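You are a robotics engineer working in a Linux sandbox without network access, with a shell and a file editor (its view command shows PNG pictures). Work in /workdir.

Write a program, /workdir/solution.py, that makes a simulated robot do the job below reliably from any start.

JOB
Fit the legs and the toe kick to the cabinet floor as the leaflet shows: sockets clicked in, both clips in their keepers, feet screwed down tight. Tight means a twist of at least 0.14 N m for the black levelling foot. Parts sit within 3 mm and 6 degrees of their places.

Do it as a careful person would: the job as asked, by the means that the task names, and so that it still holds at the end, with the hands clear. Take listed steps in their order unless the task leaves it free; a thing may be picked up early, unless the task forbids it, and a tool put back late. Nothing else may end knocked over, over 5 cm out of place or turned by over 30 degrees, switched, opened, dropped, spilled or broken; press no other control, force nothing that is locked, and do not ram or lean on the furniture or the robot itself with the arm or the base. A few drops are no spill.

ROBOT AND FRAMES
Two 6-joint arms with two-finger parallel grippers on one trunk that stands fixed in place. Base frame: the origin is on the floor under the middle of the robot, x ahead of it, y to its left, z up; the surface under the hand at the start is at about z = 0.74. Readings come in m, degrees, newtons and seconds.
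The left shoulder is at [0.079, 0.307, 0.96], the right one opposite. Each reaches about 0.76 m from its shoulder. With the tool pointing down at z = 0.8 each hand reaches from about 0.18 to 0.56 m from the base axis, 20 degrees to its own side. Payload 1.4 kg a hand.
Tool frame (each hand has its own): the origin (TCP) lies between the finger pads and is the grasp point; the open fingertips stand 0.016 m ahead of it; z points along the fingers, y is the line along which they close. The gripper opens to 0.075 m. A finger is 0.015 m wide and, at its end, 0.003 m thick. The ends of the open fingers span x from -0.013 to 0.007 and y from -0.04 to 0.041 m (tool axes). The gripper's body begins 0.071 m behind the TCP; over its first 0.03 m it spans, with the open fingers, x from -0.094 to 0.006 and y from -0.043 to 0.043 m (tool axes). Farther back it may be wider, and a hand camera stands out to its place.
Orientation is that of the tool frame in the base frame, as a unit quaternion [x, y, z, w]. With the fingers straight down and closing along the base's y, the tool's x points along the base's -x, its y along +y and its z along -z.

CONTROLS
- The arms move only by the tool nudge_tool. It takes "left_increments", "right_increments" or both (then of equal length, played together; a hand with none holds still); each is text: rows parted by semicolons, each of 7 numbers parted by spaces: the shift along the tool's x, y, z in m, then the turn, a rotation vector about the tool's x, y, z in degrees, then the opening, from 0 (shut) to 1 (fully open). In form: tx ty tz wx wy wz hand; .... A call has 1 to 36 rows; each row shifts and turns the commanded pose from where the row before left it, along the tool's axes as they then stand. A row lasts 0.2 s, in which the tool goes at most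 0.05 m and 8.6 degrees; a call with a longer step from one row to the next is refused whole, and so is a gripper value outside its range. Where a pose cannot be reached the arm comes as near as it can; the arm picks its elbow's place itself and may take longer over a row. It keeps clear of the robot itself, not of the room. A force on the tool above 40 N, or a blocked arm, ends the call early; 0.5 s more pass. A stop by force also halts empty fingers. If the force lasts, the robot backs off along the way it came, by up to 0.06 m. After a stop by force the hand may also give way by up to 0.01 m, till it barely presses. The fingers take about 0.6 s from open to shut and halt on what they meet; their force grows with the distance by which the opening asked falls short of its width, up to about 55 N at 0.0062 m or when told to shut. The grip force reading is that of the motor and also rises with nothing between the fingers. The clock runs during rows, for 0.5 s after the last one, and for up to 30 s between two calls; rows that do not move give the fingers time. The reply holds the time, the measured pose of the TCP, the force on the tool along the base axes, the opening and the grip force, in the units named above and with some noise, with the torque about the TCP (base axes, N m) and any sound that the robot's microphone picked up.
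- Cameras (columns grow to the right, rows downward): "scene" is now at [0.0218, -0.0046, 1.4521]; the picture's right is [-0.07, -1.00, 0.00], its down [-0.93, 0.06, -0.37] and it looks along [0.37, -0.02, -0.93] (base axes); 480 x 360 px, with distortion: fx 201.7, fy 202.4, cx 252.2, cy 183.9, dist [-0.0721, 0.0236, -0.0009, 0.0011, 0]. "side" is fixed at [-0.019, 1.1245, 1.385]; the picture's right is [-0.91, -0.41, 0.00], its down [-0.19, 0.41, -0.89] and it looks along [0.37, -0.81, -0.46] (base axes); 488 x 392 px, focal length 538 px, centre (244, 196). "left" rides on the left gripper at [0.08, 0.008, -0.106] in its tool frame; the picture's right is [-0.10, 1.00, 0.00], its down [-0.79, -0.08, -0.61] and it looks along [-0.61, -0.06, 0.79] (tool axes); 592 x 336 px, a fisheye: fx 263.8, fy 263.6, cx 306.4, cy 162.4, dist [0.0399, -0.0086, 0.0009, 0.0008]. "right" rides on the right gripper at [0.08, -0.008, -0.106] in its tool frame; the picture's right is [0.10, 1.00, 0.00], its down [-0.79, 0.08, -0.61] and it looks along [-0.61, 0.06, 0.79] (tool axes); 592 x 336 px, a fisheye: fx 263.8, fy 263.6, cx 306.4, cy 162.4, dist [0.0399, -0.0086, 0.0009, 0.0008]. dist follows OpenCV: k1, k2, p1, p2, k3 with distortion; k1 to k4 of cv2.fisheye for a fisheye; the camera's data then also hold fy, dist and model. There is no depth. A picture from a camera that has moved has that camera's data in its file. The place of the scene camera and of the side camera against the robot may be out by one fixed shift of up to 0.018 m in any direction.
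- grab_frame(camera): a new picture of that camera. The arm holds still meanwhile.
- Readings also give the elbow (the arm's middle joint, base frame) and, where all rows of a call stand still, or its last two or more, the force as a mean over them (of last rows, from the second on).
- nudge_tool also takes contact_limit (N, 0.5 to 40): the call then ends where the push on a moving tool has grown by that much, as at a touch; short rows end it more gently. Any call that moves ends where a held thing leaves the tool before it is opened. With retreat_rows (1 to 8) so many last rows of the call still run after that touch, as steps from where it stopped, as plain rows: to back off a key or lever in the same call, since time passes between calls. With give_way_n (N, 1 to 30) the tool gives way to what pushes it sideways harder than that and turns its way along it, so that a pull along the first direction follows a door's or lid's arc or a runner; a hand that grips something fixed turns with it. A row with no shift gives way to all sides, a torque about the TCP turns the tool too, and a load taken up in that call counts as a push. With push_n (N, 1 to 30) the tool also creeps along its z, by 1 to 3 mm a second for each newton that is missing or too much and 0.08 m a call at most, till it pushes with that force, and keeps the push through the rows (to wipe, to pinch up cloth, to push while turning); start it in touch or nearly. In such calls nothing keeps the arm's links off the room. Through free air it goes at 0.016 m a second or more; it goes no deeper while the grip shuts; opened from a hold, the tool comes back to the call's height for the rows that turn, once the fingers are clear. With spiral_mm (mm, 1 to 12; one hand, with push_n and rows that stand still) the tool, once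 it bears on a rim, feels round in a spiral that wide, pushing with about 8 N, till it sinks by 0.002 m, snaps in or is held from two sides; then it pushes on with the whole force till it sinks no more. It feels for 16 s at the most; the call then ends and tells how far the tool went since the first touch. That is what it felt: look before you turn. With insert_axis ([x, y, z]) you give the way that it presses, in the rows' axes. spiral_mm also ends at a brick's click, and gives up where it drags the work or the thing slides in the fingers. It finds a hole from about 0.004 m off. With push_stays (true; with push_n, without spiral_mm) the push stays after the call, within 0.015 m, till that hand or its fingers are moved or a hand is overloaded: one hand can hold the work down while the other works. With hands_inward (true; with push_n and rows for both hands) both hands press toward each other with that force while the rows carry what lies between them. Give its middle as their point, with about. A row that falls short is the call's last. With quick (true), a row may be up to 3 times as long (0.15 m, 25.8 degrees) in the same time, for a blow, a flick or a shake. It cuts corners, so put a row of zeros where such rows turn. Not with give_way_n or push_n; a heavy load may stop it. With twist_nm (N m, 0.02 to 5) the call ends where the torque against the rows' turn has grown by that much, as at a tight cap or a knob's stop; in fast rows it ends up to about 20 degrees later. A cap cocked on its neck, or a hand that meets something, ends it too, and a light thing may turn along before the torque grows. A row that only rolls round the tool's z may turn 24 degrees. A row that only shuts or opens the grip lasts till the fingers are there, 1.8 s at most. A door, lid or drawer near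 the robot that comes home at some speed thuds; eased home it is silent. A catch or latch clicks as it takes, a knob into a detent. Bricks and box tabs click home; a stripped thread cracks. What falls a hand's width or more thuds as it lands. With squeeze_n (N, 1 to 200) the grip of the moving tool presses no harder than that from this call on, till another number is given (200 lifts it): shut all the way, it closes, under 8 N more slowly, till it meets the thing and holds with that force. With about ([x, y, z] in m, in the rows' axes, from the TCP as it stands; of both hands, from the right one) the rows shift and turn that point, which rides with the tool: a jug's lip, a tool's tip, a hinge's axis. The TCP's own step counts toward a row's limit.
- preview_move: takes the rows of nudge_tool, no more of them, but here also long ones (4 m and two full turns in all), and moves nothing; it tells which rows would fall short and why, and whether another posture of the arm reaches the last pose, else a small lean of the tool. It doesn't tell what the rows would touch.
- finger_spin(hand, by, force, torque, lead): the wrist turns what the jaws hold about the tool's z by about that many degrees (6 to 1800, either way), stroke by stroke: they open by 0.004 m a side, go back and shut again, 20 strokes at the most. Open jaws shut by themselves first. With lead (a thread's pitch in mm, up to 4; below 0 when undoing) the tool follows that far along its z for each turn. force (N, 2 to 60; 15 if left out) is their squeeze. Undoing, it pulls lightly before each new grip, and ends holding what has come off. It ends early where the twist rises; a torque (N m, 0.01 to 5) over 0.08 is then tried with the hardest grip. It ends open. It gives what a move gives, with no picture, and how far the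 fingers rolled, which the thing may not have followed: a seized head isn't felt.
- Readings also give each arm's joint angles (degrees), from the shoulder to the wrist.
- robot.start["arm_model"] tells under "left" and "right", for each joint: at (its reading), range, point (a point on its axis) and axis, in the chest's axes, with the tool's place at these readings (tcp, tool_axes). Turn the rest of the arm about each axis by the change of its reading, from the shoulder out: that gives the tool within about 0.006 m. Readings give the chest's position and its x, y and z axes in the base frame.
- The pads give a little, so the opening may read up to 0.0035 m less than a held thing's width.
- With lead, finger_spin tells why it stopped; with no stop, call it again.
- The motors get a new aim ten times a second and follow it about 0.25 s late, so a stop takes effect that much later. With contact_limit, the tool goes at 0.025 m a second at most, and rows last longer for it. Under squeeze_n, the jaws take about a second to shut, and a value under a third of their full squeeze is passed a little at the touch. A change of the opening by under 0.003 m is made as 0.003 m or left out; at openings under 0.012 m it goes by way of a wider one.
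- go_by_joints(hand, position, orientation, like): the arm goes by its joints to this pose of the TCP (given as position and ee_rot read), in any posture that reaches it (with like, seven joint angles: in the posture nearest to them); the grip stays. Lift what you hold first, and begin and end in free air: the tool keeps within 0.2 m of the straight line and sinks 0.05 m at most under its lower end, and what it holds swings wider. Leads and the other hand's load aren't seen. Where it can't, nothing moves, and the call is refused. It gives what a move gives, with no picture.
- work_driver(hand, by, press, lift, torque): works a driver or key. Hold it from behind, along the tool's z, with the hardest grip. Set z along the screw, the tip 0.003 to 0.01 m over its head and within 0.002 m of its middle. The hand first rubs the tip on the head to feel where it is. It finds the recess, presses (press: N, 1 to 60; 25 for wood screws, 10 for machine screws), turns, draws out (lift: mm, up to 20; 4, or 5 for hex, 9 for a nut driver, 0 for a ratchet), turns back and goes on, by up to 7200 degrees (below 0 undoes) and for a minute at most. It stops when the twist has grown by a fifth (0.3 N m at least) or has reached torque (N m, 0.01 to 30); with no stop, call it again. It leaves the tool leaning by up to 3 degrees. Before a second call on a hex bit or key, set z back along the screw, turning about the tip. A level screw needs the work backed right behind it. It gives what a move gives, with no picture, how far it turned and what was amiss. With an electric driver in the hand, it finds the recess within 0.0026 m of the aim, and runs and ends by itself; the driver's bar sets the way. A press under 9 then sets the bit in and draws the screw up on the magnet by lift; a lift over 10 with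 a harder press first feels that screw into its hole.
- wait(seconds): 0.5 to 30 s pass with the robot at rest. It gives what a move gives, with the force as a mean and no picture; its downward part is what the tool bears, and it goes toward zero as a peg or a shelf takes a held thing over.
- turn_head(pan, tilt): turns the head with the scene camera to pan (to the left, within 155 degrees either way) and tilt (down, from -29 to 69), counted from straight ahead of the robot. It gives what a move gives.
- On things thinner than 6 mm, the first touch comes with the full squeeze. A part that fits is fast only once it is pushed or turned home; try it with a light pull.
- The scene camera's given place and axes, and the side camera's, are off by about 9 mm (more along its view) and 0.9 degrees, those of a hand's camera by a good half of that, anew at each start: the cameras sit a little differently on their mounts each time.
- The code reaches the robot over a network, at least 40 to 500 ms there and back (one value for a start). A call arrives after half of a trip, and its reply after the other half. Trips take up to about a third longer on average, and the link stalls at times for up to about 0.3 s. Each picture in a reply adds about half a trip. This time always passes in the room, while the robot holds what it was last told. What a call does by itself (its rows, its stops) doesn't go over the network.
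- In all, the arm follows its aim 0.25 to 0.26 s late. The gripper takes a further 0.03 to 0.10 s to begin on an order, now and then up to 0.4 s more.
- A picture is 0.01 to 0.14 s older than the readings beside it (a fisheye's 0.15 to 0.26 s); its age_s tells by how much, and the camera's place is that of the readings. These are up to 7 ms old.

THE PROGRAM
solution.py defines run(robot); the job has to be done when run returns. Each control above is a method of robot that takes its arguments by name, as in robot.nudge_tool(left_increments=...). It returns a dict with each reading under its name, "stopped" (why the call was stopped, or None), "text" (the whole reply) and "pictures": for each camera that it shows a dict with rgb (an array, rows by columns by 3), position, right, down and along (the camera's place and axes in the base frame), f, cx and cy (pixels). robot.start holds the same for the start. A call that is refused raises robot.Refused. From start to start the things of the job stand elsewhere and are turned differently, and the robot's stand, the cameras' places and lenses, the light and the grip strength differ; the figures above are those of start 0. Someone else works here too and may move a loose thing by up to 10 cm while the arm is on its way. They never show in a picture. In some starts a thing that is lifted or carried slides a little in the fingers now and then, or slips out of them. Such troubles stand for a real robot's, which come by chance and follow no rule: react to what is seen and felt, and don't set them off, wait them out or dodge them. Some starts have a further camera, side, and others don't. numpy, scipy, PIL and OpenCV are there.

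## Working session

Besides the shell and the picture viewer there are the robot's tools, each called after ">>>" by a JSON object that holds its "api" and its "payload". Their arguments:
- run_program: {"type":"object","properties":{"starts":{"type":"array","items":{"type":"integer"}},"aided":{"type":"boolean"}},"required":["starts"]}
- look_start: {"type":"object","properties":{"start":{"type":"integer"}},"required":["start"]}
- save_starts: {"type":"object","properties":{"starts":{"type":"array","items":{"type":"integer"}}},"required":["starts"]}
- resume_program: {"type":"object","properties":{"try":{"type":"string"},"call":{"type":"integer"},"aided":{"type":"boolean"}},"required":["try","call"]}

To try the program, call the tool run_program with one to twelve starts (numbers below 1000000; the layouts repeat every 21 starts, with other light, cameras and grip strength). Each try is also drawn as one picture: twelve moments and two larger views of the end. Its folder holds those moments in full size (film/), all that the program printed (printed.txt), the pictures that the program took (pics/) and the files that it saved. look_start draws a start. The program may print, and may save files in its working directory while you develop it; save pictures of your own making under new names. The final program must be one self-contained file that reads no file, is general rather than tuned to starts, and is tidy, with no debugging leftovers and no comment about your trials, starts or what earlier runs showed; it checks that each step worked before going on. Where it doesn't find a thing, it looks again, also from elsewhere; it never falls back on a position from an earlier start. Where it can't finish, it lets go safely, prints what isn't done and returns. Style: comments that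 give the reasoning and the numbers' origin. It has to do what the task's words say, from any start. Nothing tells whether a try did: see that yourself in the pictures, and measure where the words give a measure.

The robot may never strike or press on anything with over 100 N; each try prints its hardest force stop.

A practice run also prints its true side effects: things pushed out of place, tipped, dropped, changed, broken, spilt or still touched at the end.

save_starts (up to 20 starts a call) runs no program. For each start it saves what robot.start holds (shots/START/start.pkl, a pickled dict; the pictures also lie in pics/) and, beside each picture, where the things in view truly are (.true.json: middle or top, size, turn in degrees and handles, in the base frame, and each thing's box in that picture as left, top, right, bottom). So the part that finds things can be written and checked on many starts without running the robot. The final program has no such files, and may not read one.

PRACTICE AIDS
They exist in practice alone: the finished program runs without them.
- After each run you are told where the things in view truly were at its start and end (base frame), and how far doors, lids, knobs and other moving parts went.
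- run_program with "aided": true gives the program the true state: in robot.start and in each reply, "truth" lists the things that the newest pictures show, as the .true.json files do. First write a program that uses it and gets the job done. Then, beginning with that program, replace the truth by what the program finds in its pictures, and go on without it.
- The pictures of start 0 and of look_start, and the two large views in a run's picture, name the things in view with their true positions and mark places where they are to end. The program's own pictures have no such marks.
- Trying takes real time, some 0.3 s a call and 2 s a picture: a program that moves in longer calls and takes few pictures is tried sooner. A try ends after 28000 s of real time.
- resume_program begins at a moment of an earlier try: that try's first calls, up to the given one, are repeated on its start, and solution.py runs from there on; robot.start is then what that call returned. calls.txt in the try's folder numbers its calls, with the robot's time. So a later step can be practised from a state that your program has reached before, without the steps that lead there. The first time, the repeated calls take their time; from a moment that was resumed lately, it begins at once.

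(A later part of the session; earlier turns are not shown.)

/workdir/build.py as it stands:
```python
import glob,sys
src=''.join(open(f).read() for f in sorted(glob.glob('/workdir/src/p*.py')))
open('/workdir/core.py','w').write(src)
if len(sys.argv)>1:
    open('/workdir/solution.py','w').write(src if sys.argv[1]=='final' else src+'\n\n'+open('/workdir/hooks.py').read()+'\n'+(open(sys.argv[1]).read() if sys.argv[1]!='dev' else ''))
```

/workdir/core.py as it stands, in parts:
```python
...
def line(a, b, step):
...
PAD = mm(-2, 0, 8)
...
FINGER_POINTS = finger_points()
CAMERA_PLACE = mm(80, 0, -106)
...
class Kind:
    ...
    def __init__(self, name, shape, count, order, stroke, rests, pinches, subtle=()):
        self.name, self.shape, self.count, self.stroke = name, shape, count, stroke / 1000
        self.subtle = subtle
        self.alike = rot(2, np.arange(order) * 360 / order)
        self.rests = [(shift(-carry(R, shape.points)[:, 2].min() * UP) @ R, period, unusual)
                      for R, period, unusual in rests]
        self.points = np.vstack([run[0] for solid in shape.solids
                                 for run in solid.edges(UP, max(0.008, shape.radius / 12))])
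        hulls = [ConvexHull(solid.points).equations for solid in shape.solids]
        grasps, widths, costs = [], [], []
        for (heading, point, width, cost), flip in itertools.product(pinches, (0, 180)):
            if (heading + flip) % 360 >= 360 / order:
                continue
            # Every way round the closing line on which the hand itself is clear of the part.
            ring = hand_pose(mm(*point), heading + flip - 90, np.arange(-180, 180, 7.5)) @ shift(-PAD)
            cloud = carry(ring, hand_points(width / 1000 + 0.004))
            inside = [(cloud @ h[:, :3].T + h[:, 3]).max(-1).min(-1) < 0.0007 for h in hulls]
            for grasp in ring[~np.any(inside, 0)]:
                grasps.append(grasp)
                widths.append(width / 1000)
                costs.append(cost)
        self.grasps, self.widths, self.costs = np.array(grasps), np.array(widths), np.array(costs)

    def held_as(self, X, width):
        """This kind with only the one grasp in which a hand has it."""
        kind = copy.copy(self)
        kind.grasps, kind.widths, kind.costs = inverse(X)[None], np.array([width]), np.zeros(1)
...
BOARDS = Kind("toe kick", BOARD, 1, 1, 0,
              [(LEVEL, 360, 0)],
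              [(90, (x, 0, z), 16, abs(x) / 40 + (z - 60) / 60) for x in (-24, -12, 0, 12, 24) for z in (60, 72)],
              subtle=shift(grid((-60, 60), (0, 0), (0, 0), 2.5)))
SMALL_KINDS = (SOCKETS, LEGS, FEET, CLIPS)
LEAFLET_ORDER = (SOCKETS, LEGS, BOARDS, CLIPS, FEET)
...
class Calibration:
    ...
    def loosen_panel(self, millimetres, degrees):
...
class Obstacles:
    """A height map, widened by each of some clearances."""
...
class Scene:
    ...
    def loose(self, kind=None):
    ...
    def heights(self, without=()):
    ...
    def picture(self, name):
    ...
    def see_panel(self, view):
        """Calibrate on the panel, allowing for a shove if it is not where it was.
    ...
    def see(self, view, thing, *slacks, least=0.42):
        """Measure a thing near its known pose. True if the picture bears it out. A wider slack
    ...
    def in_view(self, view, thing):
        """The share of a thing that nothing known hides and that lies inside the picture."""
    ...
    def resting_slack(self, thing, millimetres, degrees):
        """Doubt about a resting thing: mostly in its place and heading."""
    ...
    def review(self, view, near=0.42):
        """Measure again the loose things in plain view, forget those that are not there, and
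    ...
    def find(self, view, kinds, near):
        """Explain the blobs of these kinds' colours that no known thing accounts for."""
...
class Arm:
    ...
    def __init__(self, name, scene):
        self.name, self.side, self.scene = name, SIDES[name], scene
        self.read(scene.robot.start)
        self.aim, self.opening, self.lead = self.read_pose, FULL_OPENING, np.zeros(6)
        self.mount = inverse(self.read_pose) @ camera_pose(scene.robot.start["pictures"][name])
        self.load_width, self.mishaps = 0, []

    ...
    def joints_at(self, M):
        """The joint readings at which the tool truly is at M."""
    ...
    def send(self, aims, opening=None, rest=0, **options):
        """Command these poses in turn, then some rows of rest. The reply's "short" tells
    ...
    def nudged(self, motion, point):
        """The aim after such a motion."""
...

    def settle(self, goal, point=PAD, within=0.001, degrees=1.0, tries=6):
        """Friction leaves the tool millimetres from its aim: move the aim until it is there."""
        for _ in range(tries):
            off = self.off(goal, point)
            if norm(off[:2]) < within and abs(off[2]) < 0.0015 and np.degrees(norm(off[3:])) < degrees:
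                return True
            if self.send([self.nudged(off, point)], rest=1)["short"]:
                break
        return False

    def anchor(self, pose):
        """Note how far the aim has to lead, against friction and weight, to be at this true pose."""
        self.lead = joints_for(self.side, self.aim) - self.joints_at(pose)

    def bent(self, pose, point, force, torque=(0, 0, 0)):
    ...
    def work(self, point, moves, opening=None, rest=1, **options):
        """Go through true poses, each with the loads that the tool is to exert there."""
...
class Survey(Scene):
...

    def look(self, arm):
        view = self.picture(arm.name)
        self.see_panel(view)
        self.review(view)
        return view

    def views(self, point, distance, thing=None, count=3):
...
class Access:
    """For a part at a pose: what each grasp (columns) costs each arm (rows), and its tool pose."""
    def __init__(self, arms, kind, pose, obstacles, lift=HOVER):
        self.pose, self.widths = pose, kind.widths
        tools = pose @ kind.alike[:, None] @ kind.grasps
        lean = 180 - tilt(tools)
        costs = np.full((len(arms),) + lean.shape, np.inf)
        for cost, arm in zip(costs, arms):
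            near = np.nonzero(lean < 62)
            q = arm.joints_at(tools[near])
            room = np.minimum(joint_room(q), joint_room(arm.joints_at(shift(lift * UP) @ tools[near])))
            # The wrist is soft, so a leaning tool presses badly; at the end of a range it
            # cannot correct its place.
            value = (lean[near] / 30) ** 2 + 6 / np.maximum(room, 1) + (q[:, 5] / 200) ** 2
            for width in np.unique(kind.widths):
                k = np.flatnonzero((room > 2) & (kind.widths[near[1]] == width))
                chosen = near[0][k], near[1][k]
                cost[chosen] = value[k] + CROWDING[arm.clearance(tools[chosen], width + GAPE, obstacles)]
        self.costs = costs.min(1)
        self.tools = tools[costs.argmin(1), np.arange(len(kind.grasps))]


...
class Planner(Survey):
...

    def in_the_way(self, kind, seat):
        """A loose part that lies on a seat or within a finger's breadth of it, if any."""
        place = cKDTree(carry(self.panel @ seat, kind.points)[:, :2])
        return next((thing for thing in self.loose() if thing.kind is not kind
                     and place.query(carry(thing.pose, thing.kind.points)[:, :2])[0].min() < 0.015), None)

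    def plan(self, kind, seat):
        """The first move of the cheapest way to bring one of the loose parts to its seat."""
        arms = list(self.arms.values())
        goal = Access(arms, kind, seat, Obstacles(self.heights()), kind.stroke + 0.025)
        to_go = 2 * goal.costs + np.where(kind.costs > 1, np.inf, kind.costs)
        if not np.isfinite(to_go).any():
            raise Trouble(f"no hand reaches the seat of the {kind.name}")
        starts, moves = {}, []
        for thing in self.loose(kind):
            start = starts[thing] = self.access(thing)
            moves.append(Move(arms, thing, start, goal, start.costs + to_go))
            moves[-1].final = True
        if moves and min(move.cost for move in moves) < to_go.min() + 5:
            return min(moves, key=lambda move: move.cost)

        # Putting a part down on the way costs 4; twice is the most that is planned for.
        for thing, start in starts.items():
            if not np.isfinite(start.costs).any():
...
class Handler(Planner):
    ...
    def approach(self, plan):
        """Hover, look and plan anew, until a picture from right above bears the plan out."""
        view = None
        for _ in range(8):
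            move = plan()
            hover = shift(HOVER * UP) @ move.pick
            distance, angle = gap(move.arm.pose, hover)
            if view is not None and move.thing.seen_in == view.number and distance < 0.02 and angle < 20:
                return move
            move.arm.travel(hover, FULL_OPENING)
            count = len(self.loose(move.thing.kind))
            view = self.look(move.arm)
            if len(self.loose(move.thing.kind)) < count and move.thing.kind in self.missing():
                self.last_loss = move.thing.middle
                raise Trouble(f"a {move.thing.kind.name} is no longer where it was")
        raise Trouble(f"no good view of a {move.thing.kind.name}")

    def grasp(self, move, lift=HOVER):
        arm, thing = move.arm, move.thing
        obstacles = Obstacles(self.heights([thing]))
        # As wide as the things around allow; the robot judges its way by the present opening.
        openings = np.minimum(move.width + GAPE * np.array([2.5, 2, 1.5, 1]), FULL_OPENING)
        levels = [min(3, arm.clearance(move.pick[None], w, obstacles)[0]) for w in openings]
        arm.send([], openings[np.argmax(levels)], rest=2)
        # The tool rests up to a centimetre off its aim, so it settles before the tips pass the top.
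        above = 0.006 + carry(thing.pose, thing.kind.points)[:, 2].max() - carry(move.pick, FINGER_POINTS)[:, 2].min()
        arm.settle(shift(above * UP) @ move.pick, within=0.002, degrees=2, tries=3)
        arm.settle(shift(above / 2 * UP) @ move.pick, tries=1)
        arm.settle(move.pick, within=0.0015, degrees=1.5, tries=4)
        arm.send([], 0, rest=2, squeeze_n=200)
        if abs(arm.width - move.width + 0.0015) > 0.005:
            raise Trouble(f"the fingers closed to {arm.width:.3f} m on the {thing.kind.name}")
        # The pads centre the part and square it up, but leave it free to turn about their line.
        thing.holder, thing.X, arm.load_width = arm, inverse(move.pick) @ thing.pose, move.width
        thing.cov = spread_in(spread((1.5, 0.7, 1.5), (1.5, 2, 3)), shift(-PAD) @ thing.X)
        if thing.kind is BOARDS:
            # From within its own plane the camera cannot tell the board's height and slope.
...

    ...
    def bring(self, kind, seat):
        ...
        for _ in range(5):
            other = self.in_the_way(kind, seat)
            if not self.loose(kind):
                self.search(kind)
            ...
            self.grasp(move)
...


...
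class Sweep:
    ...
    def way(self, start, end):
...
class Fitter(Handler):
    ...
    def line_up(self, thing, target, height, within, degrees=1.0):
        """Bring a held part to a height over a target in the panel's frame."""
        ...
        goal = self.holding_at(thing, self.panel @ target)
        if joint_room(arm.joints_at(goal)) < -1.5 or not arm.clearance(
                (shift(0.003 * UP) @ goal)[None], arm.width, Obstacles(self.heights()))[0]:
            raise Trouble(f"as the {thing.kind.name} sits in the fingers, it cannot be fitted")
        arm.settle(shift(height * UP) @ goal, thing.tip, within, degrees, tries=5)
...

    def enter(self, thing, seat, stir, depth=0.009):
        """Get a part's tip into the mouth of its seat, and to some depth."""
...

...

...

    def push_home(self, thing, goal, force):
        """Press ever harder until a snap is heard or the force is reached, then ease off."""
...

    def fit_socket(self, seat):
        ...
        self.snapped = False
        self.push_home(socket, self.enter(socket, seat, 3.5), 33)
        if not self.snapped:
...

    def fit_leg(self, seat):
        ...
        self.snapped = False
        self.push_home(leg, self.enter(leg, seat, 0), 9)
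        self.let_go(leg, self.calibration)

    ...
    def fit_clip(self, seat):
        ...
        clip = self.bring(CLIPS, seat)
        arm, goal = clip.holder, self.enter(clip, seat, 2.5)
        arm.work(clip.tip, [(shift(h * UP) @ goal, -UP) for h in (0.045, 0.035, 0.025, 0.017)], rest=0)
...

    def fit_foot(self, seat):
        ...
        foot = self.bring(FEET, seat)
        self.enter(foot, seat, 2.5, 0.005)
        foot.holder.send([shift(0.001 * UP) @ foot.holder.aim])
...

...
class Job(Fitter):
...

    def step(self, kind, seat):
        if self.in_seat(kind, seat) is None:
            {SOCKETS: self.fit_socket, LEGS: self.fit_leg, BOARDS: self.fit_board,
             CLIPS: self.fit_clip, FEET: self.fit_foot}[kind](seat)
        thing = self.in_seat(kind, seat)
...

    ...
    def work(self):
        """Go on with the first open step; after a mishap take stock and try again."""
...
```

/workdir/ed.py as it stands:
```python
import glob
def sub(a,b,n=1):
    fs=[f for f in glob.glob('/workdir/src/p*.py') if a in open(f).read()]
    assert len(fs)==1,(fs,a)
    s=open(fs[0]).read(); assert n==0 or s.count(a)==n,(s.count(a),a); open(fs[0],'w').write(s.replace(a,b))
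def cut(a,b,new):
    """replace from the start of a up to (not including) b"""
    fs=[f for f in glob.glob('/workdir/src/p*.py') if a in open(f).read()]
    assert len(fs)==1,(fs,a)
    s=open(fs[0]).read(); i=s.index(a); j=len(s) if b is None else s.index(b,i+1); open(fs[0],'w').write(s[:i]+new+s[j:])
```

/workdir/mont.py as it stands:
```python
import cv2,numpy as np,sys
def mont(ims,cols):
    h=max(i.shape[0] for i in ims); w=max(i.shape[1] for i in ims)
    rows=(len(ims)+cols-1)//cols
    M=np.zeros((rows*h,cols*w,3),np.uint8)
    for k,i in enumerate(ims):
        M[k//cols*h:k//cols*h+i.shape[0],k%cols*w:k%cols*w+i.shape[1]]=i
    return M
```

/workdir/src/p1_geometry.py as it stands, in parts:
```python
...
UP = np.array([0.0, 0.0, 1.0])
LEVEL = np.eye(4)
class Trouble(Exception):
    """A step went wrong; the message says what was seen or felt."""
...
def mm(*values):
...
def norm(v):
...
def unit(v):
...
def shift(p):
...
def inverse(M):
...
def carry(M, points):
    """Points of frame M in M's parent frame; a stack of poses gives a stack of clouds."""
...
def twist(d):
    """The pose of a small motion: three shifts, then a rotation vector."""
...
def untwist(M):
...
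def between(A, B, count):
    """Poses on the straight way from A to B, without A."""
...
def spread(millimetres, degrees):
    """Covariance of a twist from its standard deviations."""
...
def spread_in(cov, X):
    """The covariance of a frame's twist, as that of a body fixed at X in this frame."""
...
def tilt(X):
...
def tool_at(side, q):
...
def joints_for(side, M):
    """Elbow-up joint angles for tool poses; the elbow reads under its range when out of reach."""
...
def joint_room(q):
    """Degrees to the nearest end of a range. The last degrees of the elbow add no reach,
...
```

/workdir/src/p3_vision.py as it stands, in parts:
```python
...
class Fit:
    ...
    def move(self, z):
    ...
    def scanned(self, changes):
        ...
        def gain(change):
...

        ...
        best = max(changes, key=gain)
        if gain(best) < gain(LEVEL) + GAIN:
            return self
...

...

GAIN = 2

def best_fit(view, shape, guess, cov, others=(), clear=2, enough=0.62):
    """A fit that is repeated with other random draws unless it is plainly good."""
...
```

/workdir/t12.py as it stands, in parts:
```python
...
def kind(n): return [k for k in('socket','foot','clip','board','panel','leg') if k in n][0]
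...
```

View /workdir/tmp/a.png

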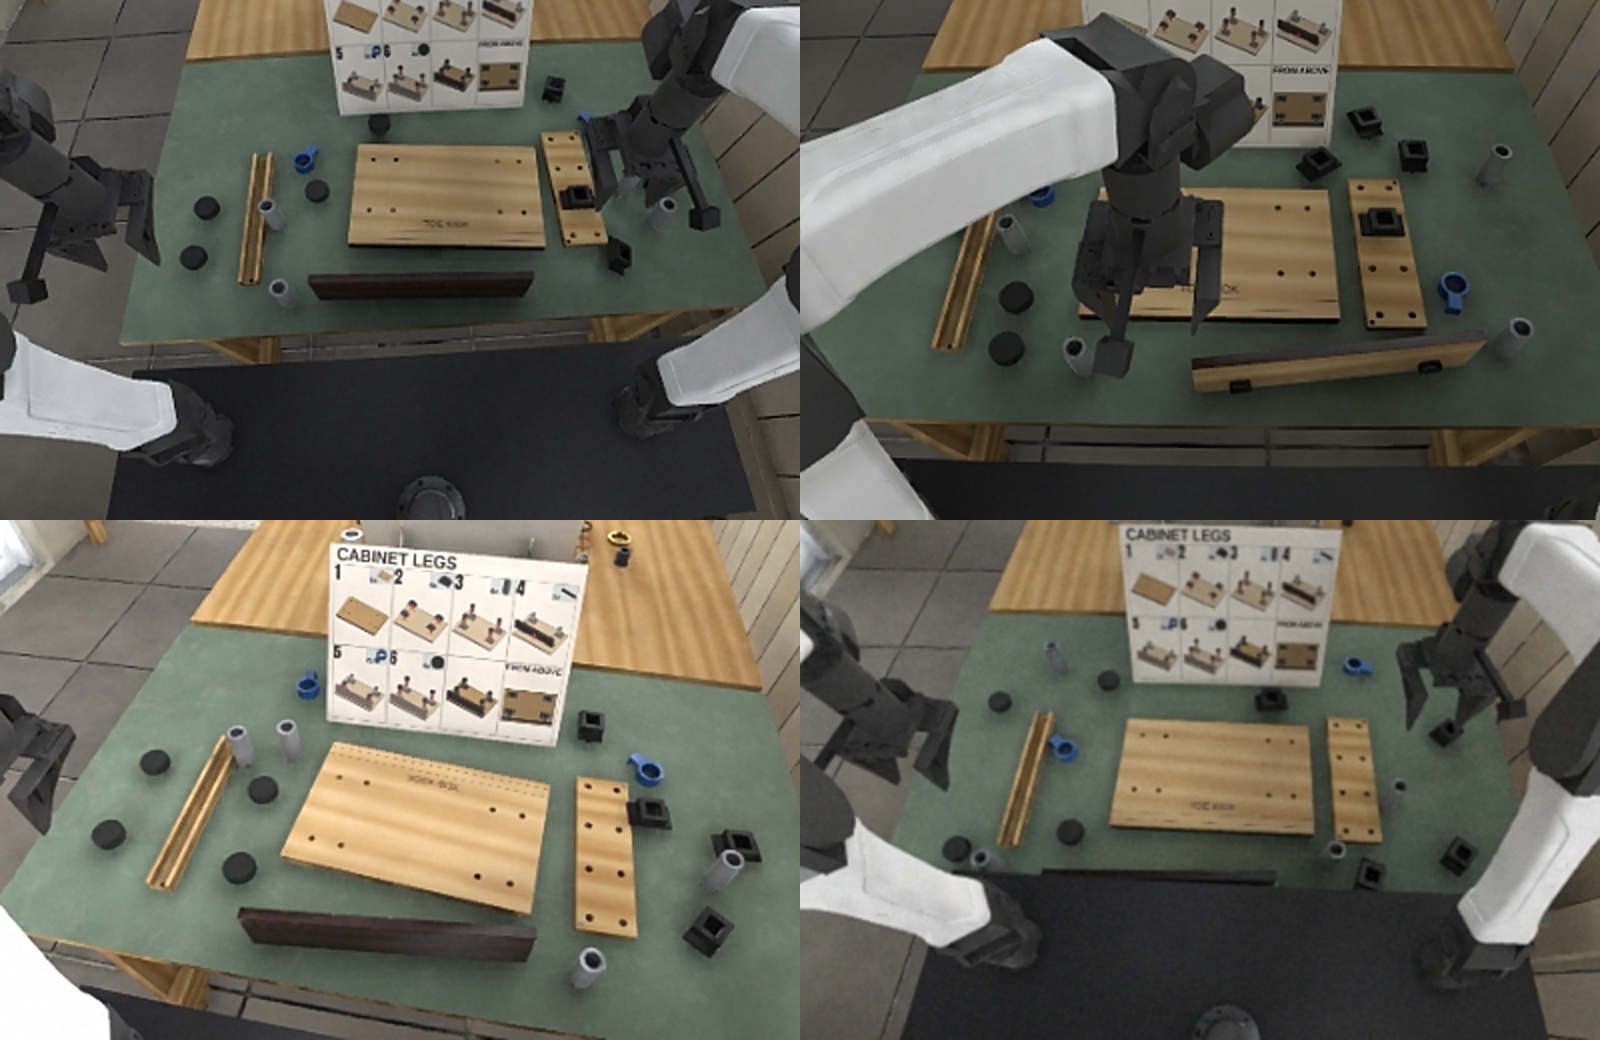

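```bash
cd /workdir; cp -r src src_038; cat > ed3.py <<'EOF'
from ed import *
# 1 settle
cut('''    def settle(self''','''    def anchor(''','''    def settle(self, goal, point=PAD, within=0.001, degrees=1.0, tries=6):
        """Friction leaves the tool millimetres from its aim: move the aim until it is there.
        Each try backs off by more than every joint's friction and comes again the same way,
        so that the friction is the same each time."""
        for _ in range(tries):
            off = self.off(goal, point)
            if norm(off[:2]) < within and abs(off[2]) < 0.0015 and np.degrees(norm(off[3:])) < degrees:
                return
            aim = self.nudged(off, point)
            away = tool_at(self.side, joints_for(self.side, shift(0.007 * UP) @ aim) + [0.5, 0, 0, 0, -1.4, 1.5])
            if self.send([away, away, *between(away, aim, 2)], rest=1)["short"]:
                return

''')
# 2 grasp
cut('''        arm.send([], openings[np.argmax(levels)], rest=2)''','''        thing.cov = spread_in(spread((1.5, 0.7, 1.5)''','''        opening = openings[np.argmax(levels)]
        arm.send([], opening, rest=2)
        # The tool rests up to a centimetre off its aim, so it settles before the tips pass the top.
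        above = 0.006 + carry(thing.pose, thing.kind.points)[:, 2].max() - carry(move.pick, FINGER_POINTS)[:, 2].min()
        arm.settle(shift(above * UP) @ move.pick, within=0.002, degrees=2, tries=3)
        # Fingers that stop too wide have caught a socket's plate or a holder, and try higher up.
        for raised in (0, 0.003):
            arm.settle(shift(raised * UP) @ move.pick, within=0.0015, degrees=1.5, tries=4)
            missed = untwist(inverse(move.pick) @ arm.pose)
            arm.send([], 0, rest=2, squeeze_n=200)
            excess = arm.width - move.width + 0.0015
            if excess < 0.005 or raised:
                break
            arm.send([], opening, rest=3)
        if abs(excess) > 0.005:
            raise Trouble(f"the fingers closed to {arm.width:.3f} m on the {thing.kind.name}")
        # The pads centre the part and square it up, but leave it free to turn about their line.
        thing.holder, thing.X = arm, inverse(move.pick @ twist(missed * [1, 0, 1, 0, 1, 0])) @ thing.pose
        arm.load_width, arm.load_as_taken = move.width, thing.X
''')
sub('''self.load_width, self.mishaps = 0, []''','''self.load_width, self.load_as_taken, self.mishaps = 0, LEVEL, []''')
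cut('''        if joint_room(arm.joints_at(goal)) < -1.5''','''            raise Trouble(f"as the {thing.kind.name} sits''','''        slid = norm(carry(thing.X, thing.kind.shape.middle) - carry(arm.load_as_taken, thing.kind.shape.middle))
        if joint_room(arm.joints_at(goal)) < -1.5 or slid > 0.012 or tilt(inverse(arm.load_as_taken) @ thing.X) > 15:
''')
# 3 enter
cut('''    def enter(self''','''    def push_home(''','''    def enter(self, thing, seat, stirs, depth=0.009):
        """Get a part's tip into the mouth of its seat, and to some depth."""
        arm, stroke = thing.holder, thing.kind.stroke
        self.line_up(thing, seat, stroke + 0.007, 0.002)
        # A camera measures worst along its view, so later tries go a little short and long.
        sight = unit(carry(inverse(self.panel @ seat) @ arm.pose, CAMERA_PLACE) * [1, 1, 0])
        for offset, stir in zip(mm(0, 0, 1.5, -1.5, -1.5, 1.5), itertools.cycle(stirs)):
            goal = self.line_up(thing, seat @ shift(offset * sight), stroke + 0.0025, 0.0008)

            def at(depth):
                return shift((stroke - depth) * UP) @ goal

            # The tip rests on the rim and is pushed sideways all round, under a load that eases
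            # and grows again: at some moment it slides, and drops in. Stir is that push in N.
            k = np.arange(28 * (stir > 0))
            down, side = np.interp(k, (0, 17, 27), (7, 2, 7)), np.interp(k, (0, 6, 21, 27), (0.4, 1, 0.9, 0.3)) * stir
            circling = [(at(0), (s * np.cos(a), s * np.sin(a), -f)) for a, s, f in zip(np.radians(60) * k, side, down)]
            arm.work(thing.tip, [(at(0), 0 * UP), (at(0.0015), 0 * UP)] + circling
                     + [(at(depth * share), -3 * UP) for share in (1 / 3, 2 / 3, 1)])
            # Under a push the links bend, unseen by the motors, by a millimetre for each 4 N.
            if max(arm.force[2] - 3, 0) / 4000 - arm.off(at(depth), thing.tip)[2] < min(0.0045, depth / 2):
                return goal
            arm.work(thing.tip, [(at(-h), 0 * UP) for h in (0, 0.003, 0.006)])
        raise Trouble(f"the {thing.kind.name} does not find its seat")

''')
sub('self.enter(socket, seat, 3.5)','self.enter(socket, seat, (0, 3.5))')
sub('self.enter(leg, seat, 0)','self.enter(leg, seat, (0,))')
sub('self.enter(clip, seat, 2.5)','self.enter(clip, seat, (2.5,))')
sub('self.enter(foot, seat, 2.5, 0.005)','self.enter(foot, seat, (2.5,), 0.005)')
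# 4 planner
sub('''        self.costs = costs.min(1)
''','''            # What has gone wrong once is likely to go wrong again if it is done the same way.
            for M in arm.mishaps:
                cost += 2 * (norm((tools - M)[..., :3, 3]) < 0.08) * (norm((tools - M)[..., :3, :3]).max(-1) < 0.35)
        self.costs = costs.min(1)
''')
sub('''        self.grasps, self.widths, self.costs = np.array(grasps), np.array(widths), np.array(costs)
''','''        self.grasps, self.widths, self.costs = np.array(grasps), np.array(widths), np.array(costs)
        # Seen from less than some 30 degrees off its axis, a part hides its lower end and its lean.
        eyes = unit(carry(self.grasps, [CAMERA_PLACE])[:, 0])
        self.blindness = np.maximum(32 - np.degrees(np.arccos(eyes[:, 2])), 0) / 5 * (stroke > 0)
''')
cut('''        goal = Access(arms, kind, seat, Obstacles(self.heights()), kind.stroke + 0.025)''','''        if not np.isfinite(to_go).any():''','''        # A part of this kind that lies on the seat has to be the one, or it would be in the way.
        things = [thing for thing in self.loose(kind) if self.lies_on(thing, kind, seat)] or self.loose(kind)
        goal = Access(arms, kind, seat, Obstacles(self.heights(things[:1] * (len(things) == 1))), kind.stroke + 0.025)
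        # Beyond 30 degrees of lean the wrist gives way so much under a push that parts jam.
        to_go = (2 * goal.costs + np.maximum(150 - tilt(goal.tools), 0) / 2 + kind.blindness
                 + np.where(kind.costs > 1, np.inf, kind.costs))
''')
sub('''        for thing in self.loose(kind):
            start = starts[thing]''','''        for thing in things:
            start = starts[thing]''')
cut('''    def in_the_way(self''','''    def plan(self''','''    @staticmethod
    def lies_on(thing, kind, seat):
        """Whether a thing lies on a part's seat (base frame) or within a finger's breadth of it."""
        place = cKDTree(carry(seat, kind.points)[:, :2])
        return place.query(carry(thing.pose, thing.kind.points)[:, :2])[0].min() < 0.015

''')
sub('''            other = self.in_the_way(kind, seat)
''','''            other = next((thing for thing in self.loose()
                          if thing.kind is not kind and self.lies_on(thing, kind, self.panel @ seat)), None)
''')
sub('''    def step(self, kind, seat):
''','''    def step(self, kind, seat):
        # The panel lies loose and creeps a little under each push.
        self.calibration.loosen_panel(0.5, 0.1)
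''')
# review: the part that the hand is about to take is measured even if partly hidden
sub('''            view = self.look(move.arm)
''','''            view = self.look(move.arm, move.thing)
''')
sub('''    def look(self, arm):
        view = self.picture(arm.name)
        self.see_panel(view)
        self.review(view)
        return view
''','''    def look(self, arm, thing):
        """Look at a loose thing, which a neighbour or a finger may partly hide."""
        view = self.picture(arm.name)
        self.see_panel(view)
        self.review(view)
        if thing in self.things and thing.seen_in != view.number and thing.kind is not BOARDS \\
                and self.in_view(view, thing) > 0.4 \\
                and not self.see(view, thing, self.resting_slack(thing, 2.5, 3), self.resting_slack(thing, 6, 8)):
            self.things.remove(thing)
            self.find(view, SMALL_KINDS, 0.42)
        return view
''')
sub('''        if gain(best) < gain(LEVEL) + GAIN:''','''        if gain(best) < gain(LEVEL) + 1:''')
sub('''
GAIN = 2
''','''
''')
EOF
python3 ed3.py && python3 build.py && python3 - <<'EOF'
import sys; sys.path.insert(0,'/workdir')
from rv import *
for k in LEAFLET_ORDER:
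    m=k.costs<1; print(k.name,len(k.grasps))
    ring=np.flatnonzero(m&(k.costs==k.costs.min()))
    print(' '.join('%.0f:%.1f'%(np.sign((inverse(k.grasps[i]))[0,2])*(180-tilt(k.grasps[i])),k.blindness[i]) for i in ring[:30] if tilt(k.grasps[i])>118))
EOF
```

```text
socket 217
60:2.1 52:3.4 45:4.8 37:6.1 30:5.4 22:4.1 15:2.7 8:1.4 -0:0.0 -8:0.0 -15:0.0 -22:0.0 -30:0.0 -38:0.0 -45:0.0 -52:0.0 -60:0.0
leg 288
60:2.9 52:4.0 45:5.1 37:6.1 30:5.6 22:4.5 15:3.4 8:2.3 -0:1.2 -8:0.1 -15:0.0 -22:0.0 -30:0.0 -38:0.0
toe kick 388
45:0.0 37:0.0 30:0.0 22:0.0 15:0.0 8:0.0 -0:0.0 -8:0.0 -15:0.0 -22:0.0 -30:0.0 -38:0.0 45:0.0 37:0.0 30:0.0 22:0.0 15:0.0 8:0.0
clip 589
60:1.9 52:3.3 45:4.7 37:6.1 30:5.3 22:4.0 15:2.6 8:1.2 -0:0.0 -8:0.0 -15:0.0 -22:0.0 -30:0.0 -38:0.0
foot 48
60:2.3 52:3.5 45:4.8 37:6.1 30:5.4 22:4.1 15:2.9 8:1.6 -0:0.3 -8:0.0 -15:0.0 -22:0.0 -30:0.0 -38:0.0
```

```bash
cd /workdir; ls runs; for d in runs/031_*; do echo "== $d"; awk '/== STEP toe kick/{p=1} /== STEP clip/{p=0} p' $d/log.txt | grep -E ">> (watch|check_board|grasped)|TROUBLE|see .* toe|plan" | sed 's/  */ /g; s/\[ /[/g; s/ \]/]/g' | cut -c1-150 | head -24; done | head -150
```

```text
003_start0
004_start0
005_start0
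006_start3
007_start0
007_start14
007_start3
008_start14
008_start2
009_start3
009_start5
009_start8
010_start2
010_start3
011_start0
011_start12
011_start14
011_start2
011_start5
012_start3
012_start8
013_start8
014_start8
015_start8
016_start8
017_start8
018_start8
019_start3
019_start8
020_start8
021_start8
022_start8
023_start8
024_start8
025_start8
026_start8
027_start8
028_start8
029_start8
030_start8
031_start0
031_start1
031_start10
031_start11
031_start12
031_start2
031_start3
031_start4
031_start5
031_start6
031_start7
031_start9
032_start3
033_start3
034_start3
035_start3
036_start4
037_start4
== runs/031_start0
== runs/031_start1
== runs/031_start10
1339 plan toe kick [334 146 783] left c2.0 g164 w0.0 lean0 room23 roll-55 -> lean0 room24 roll-53 [407 45 758] final 0.0s
1342 see True q0.70 s0.68 n442 c0.70 [-1.1 0.2 1.3] [-0. -0. 0.2] toe kick [2 2 2] y1 t0/0 d0.24
1342 plan toe kick [334 147 784] left c1.0 g164 w0.0 lean0 room23 roll-55 -> lean0 room24 roll-53 [407 45 758] final 0.0s
1347 >> grasped toe kick w15.8 call 355
1352 see True q0.83 s0.83 n210 c0.93 [0. 0.2 -0.1] [-0.1 -0. -0.1] toe kick [0 1 1] y-0 t1/1 d0.19
1352 >> watch 66 q0.83 [-0.8 0.2 25.] [-0.5 -0.3 -0.5] TRUE [-0.5 2.5 23.5] y-0 t1
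1355 see True q0.81 s0.80 n204 c0.94 [0. 0.2 -0.1] [-0.1 -0. -0.1] toe kick [2 3 0] y0 t0/0 d0.19
1355 >> watch 67 q0.81 [0.2 -1.4 6.2] [-0.4 -0.3 0.2] TRUE [2.7 -0.2 5.5] y-0 t0
1371 see True q0.56 s0.55 n449 c0.65 [0.6 1.6 0.1] [-0.3 0. 0.3] toe kick [1 1 0] y0 t0/0 d0.33
1374 see True q0.71 s0.70 n242 c0.54 [0.8 -0.1 0.] [-0. 0. -0.1] toe kick [1 0 0] y0 t0/0 d0.26
1374 >> check_board False [1.7 1.4 -0.1] [0. -0. 0.1] TRUE [1.5 2.7 -0.5] y-0 t0
1374 plan toe kick [415 42 800] left c12.0 g164 w0.0 lean0 room24 roll-53 -> lean0 room24 roll-53 [407 45 758] final 0.0s
1377 see True q0.79 s0.76 n501 c0.77 [-1.6 -0.1 1.6] [-0.1 0. -0.1] toe kick [1 2 2] y0 t0/0 d0.24
1377 plan toe kick [415 44 802] left c11.1 g164 w0.0 lean0 room24 roll-53 -> lean0 room24 roll-53 [407 45 758] final 0.0s
1386 >> grasped toe kick w15.8 call 385
1388 see True q0.81 s0.67 n209 c0.89 [-0.7 -0.6 3.4] [-0.4 0.7 -0.3] toe kick [-1 3 4] y-0 t1/0 d0.19
1388 >> watch 71 q0.81 [1.2 0.4 7.8] [-0.5 0.5 -0.2] TRUE [3.4 3.8 3.5] y-0 t0
1394 see True q0.63 s0.57 n160 c0.92 [0.6 0.6 -1.4] [-0.1 -0.6 0.2] toe kick [1 3 2] y0 t1/0 d0.19
1394 >> watch 72 q0.63 [-0.6 -1.2 4.] [-0.5 -0.4 0.1] TRUE [1.6 0.7 1.5] y-0 t0
1416 see True q0.67 s0.58 n543 c0.64 [2.2 1.8 0.3] [-0.7 0.1 0.1] toe kick [1 0 0] y0 t1/0 d0.33
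1418 see True q0.71 s0.69 n225 c0.57 [-0.3 0.1 0.2] [-0.3 0. -0.1] toe kick [0 1 0] y0 t0/0 d0.26
1418 >> check_board True [-0.3 -0.5 0.2] [-0.3 0. 0.1] TRUE [-0.5 1.5 -0.5] y-0 t0
== runs/031_start11
== runs/031_start12
== runs/031_start2
== runs/031_start3
== runs/031_start4
== runs/031_start5
== runs/031_start6
1236 plan toe kick [252 50 783] left c1.8 g164 w0.0 lean0 room26 roll-32 -> lean0 room29 roll-43 [350 55 757] final 0.0s
1240 see True q0.65 s0.64 n435 c0.75 [-0.8 0.8 1.] [-0. 0. 0.2] toe kick [2 0 1] y0 t0/0 d0.25
1241 plan toe kick [253 51 783] left c0.8 g164 w0.0 lean0 room26 roll-32 -> lean0 room30 roll-43 [350 55 758] final 0.0s
1247 >> grasped toe kick w15.8 call 305
1250 see True q0.78 s0.77 n226 c0.92 [0. -0. -0.3] [0.1 -0. -0.2] toe kick [1 2 -2] y-0 t0/0 d0.20
1250 >> watch 56 q0.78 [0.6 -1.5 26.4] [-0.1 -0.4 0.] TRUE [3.6 -0. 27.5] y0 t0
1253 see True q0.76 s0.76 n221 c0.92 [-0.1 0. 0.2] [-0.1 0.1 -0.] toe kick [1 3 -1] y-0 t0/0 d0.20
1253 >> watch 57 q0.76 [-0.1 -1.3 7.7] [-0.3 -0.1 0.2] TRUE [3.6 -0. 8.5] y0 t0
1274 see True q0.60 s0.55 n379 c0.46 [3.5 -1.8 0.] [-0.5 -0. 0.] toe kick [1 -2 0] y-0 t0/0 d0.30
1277 see False q0.51 s0.49 n189 c0.37 [-0. 0. 0.] [0. 0. 0.] toe kick [1 -2 0] y-0 t0/0 d0.30
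1277 see True q0.53 s0.51 n194 c0.37 [-1.1 0.8 0.3] [-0.4 -0.1 -0.2] toe kick [2 -1 0] y-1 t0/0 d0.28
1277 >> check_board False [2.8 1.4 0.3] [-0.4 -0.1 -0.2] TRUE [2.8 2.1 -0.5] y0 t0
1277 plan toe kick [358 53 800] left c11.8 g164 w0.0 lean0 room29 roll-43 -> lean0 room29 roll-43 [350 55 758] final 0.0s
1280 see True q0.76 s0.76 n500 c0.78 [-0.8 -0.2 -0.] [-0. -0. 0.2] toe kick [1 0 0] y-0 t0/0 d0.24
1281 plan toe kick [357 54 800] left c10.9 g164 w0.0 lean0 room29 roll-43 -> lean0 room30 roll-43 [350 55 758] final 0.0s
1288 >> grasped toe kick w15.8 call 337
1289 see True q0.82 s0.82 n234 c0.93 [-0.2 0. 0.7] [-0.2 0.2 -0.2] toe kick [1 0 -1] y-0 t0/1 d0.20
1289 >> watch 61 q0.82 [1.2 1.4 2.5] [-0.4 0.1 0.2] TRUE [2.9 3.1 3.5] y0 t1
1295 see True q0.66 s0.58 n185 c0.92 [-0.5 0.1 1.5] [-0.1 0.5 0.] toe kick [0 -1 0] y-0 t0/1 d0.20
1295 >> watch 62 q0.66 [1. -0.1 8.1] [-0.2 0.2 0.] TRUE [1.8 2.2 7.5] y0 t1
1315 see True q0.64 s0.53 n510 c0.46 [1.7 -0.2 0.6] [-0.8 0.2 0.1] toe kick [0 -1 1] y-0 t1/0 d0.34
1318 see False q0.55 s0.49 n206 c0.37 [-0. 0. 0.] [0. 0. 0.] toe kick [0 -1 0] y-0 t0/0 d0.34
1319 see True q0.55 s0.51 n205 c0.38 [-0.8 0.9 0.5] [-0.5 -0.1 -0.] toe kick [1 0 0] y-0 t1/0 d0.28
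1319 >> check_board True [1. 0.4 0.5] [-0.5 -0.1 -0.1] TRUE [1.8 2.2 -0.5] y0 t0
== runs/031_start7
1361 plan toe kick [284 112 785] right c2.2 g185 w0.0 lean5 room17 roll25 -> lean8 room31 roll55 [363 -81 758] final 0.1s
1368 see True q0.79 s0.78 n479 c0.88 [-0. -0.1 0.1] [-0. -0.1 1.1] toe kick [1 40 1] y0 t0/0 d0.24
1369 plan toe kick [284 111 783] right c1.2 g185 w0.0 lean7 room20 roll26 -> lean8 room31 roll55 [363 -81 758] final 0.0s
1375 >> grasped toe kick w15.9 call 346
1379 see True q0.88 s0.88 n213 c0.94 [0. 0.2 0.] [-0.1 -0. 0.6] toe kick [-2 42 -1] y1 t0/0 d0.20
1379 >> watch 65 q0.88 [-0.5 -1.3 23.8] [-0.3 0.2 0.1] TRUE [40. -0.6 25.5] y-1 t0
1382 see True q0.88 s0.88 n215 c0.95 [0. -0.1 0.2] [-0. -0. 0.1] toe kick [-2 42 -1] y1 t0/0 d0.20
1382 >> watch 66 q0.88 [-0.6 -1.6 7.8] [-0.2 0.3 0.2] TRUE [40. -0.6 9.5] y-1 t0
1405 see True q0.52 s0.52 n202 c0.54 [-0.1 -0.6 0.4] [-0. 0.1 0.1] toe kick [-2 38 1] y1 t0/0 d0.28
1408 see True q0.61 s0.60 n478 c0.80 [-0.1 -0.2 0.6] [-0.2 -0. -0.2] toe kick [-2 38 1] y0 t0/0 d0.34
1408 >> check_board False [4. 0.5 0.5] [-0.2 -0. -0.1] TRUE [41.1 1.4 -0.5] y-1 t0
1408 plan toe kick [370 -85 801] right c5.1 g184 w0.0 lean0 room31 roll54 -> lean0 room31 roll53 [363 -81 758] final 0.0s
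1411 see True q0.82 s0.81 n491 c0.83 [-0.3 0.4 -0.7] [-0. -0. -0.1] toe kick [-2 39 0] y0 t0/0 d0.25
1412 plan toe kick [370 -84 800] right c4.1 g184 w0.0 lean0 room31 roll53 -> lean0 room31 roll53 [363 -81 758] final 0.0s
1418 >> grasped toe kick w15.9 call 378
1420 see True q0.86 s0.86 n231 c0.95 [0. 0.2 -0.4] [-0. -0. 0.3] toe kick [-3 37 -1] y1 t0/1 d0.20
1420 >> watch 70 q0.86 [4.1 -0.4 0.7] [-0.2 0.2 0.] TRUE [40.1 1.4 1.5] y-1 t1
1424 see True q0.85 s0.84 n236 c0.96 [0.2 0. 0.4] [-0.2 -0.2 0.1] toe kick [-3 36 -1] y0 t0/1 d0.20
1424 >> watch 71 q0.85 [-0.8 -0.6 6.7] [-0.4 0.1 0.5] TRUE [34.1 1.5 7.5] y0 t1
1442 see True q0.61 s0.61 n227 c0.60 [0.1 -0.4 0.3] [-0. 0.1 0.2] toe kick [-3 33 1] y0 t0/0 d0.28
1445 see True q0.63 s0.62 n507 c0.81 [0.1 -0.4 0.6] [-0.3 -0.1 -0.1] toe kick [-3 33 1] y-0 t0/0 d0.33
1445 >> check_board False [6.1 -0.6 0.6] [-0.2 -0.1 0.3] TRUE [38.1 1.4 -0.5] y0 t0
1445 plan toe kick [369 -87 801] right c5.1 g184 w0.0 lean0 room32 roll54 -> lean0 room31 roll53 [363 -81 758] final 0.0s
1448 see True q0.79 s0.76 n471 c0.86 [-2.9 0.9 -1.4] [-0. 0. -0.] toe kick [-2 36 -1] y-0 t0/0 d0.25
== runs/031_start9
1206 plan toe kick [289 -12 783] right c1.8 g184 w0.0 lean0 room32 roll31 -> lean0 room27 roll49 [388 -57 758] final 0.1s
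1211 see True q0.82 s0.82 n540 c0.90 [-0.8 -2.5 0.5] [-0. -0. 0.6] toe kick [-1 2 1] y0 t0/0 d0.25
1211 plan toe kick [287 -11 783] right c0.9 g184 w0.0 lean0 room32 roll31 -> lean0 room27 roll49 [388 -58 758] final 0.0s
1218 >> grasped toe kick w15.9 call 295
1222 see True q0.89 s0.88 n251 c0.94 [0.1 0.2 0.7] [-0.5 -0.1 -0.1] toe kick [-2 1 0] y-0 t1/0 d0.20
1222 >> watch 62 q0.89 [1.8 -2.2 25.8] [-0.8 0.1 -0.4] TRUE [1.9 0.8 25.5] y-0 t0
1227 see True q0.88 s0.88 n249 c0.92 [-0. -0.1 0.1] [-0.1 0. -0.1] toe kick [-3 2 1] y0 t0/1 d0.20
1227 >> watch 63 q0.88 [-0.6 0.5 7.1] [0. 0. 0.] TRUE [-0.3 3.7 6.5] y-0 t1
1248 see True q0.73 s0.72 n195 c0.41 [-0.7 1.4 -0.] [0. 0. -0.] toe kick [-1 1 0] y0 t0/0 d0.26
1251 see True q0.80 s0.78 n633 c0.79 [-0.8 -0.2 1.1] [-0.1 -0.1 -0.] toe kick [-1 2 2] y0 t0/0 d0.34
1251 >> check_board False [-0.9 2.1 1.1] [-0.1 -0.1 -0.] TRUE [-0.3 3.7 -0.5] y-0 t0
1251 plan toe kick [396 -57 802] right c11.9 g184 w0.0 lean0 room27 roll49 -> lean0 room27 roll49 [388 -58 758] final 0.0s
1254 see True q0.88 s0.87 n551 c0.85 [1.7 0.1 0.9] [-0. -0. 0.] toe kick [-1 0 1] y0 t0/0 d0.25
1254 plan toe kick [396 -59 801] right c10.9 g184 w0.0 lean0 room27 roll49 -> lean0 room27 roll49 [388 -58 758] final 0.0s
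1262 >> grasped toe kick w15.9 call 328
1263 see True q0.92 s0.92 n240 c0.95 [0.1 0.2 0.1] [-0.3 -0.1 -0.3] toe kick [-2 1 2] y0 t1/0 d0.20
1263 >> watch 67 q0.92 [-0.1 0.5 4.5] [-0.5 0.2 0.1] TRUE [-0.3 3.7 2.5] y-0 t0
1265 see True q0.91 s0.90 n239 c0.96 [0. -0. 0.3] [-0.1 -0. -0.] toe kick [-2 1 1] y0 t1/0 d0.20
1265 >> watch 68 q0.91 [-0.1 0.5 4.8] [-0.7 0.2 0.] TRUE [-0.3 3.7 3.5] y-0 t0
1283 see True q0.74 s0.74 n198 c0.45 [-1.3 1. 0.] [0. 0. 0.3] toe kick [-1 1 0] y0 t0/0 d0.26
1285 see True q0.71 s0.70 n561 c0.78 [-0.7 0.1 1.] [0. -0.1 0.] toe kick [-1 2 1] y0 t0/0 d0.34
1285 >> check_board False [-1.8 1.2 0.9] [0. -0.1 0.] TRUE [-1.2 2.6 -0.5] y-0 t0
1286 plan toe kick [395 -56 801] right c11.9 g184 w0.0 lean0 room27 roll49 -> lean0 room27 roll49 [388 -58 758] final 0.0s
1289 see True q0.89 s0.87 n554 c0.84 [1.6 -0.2 1.] [-0. -0. 0.] toe kick [-1 0 1] y0 t0/0 d0.25
```

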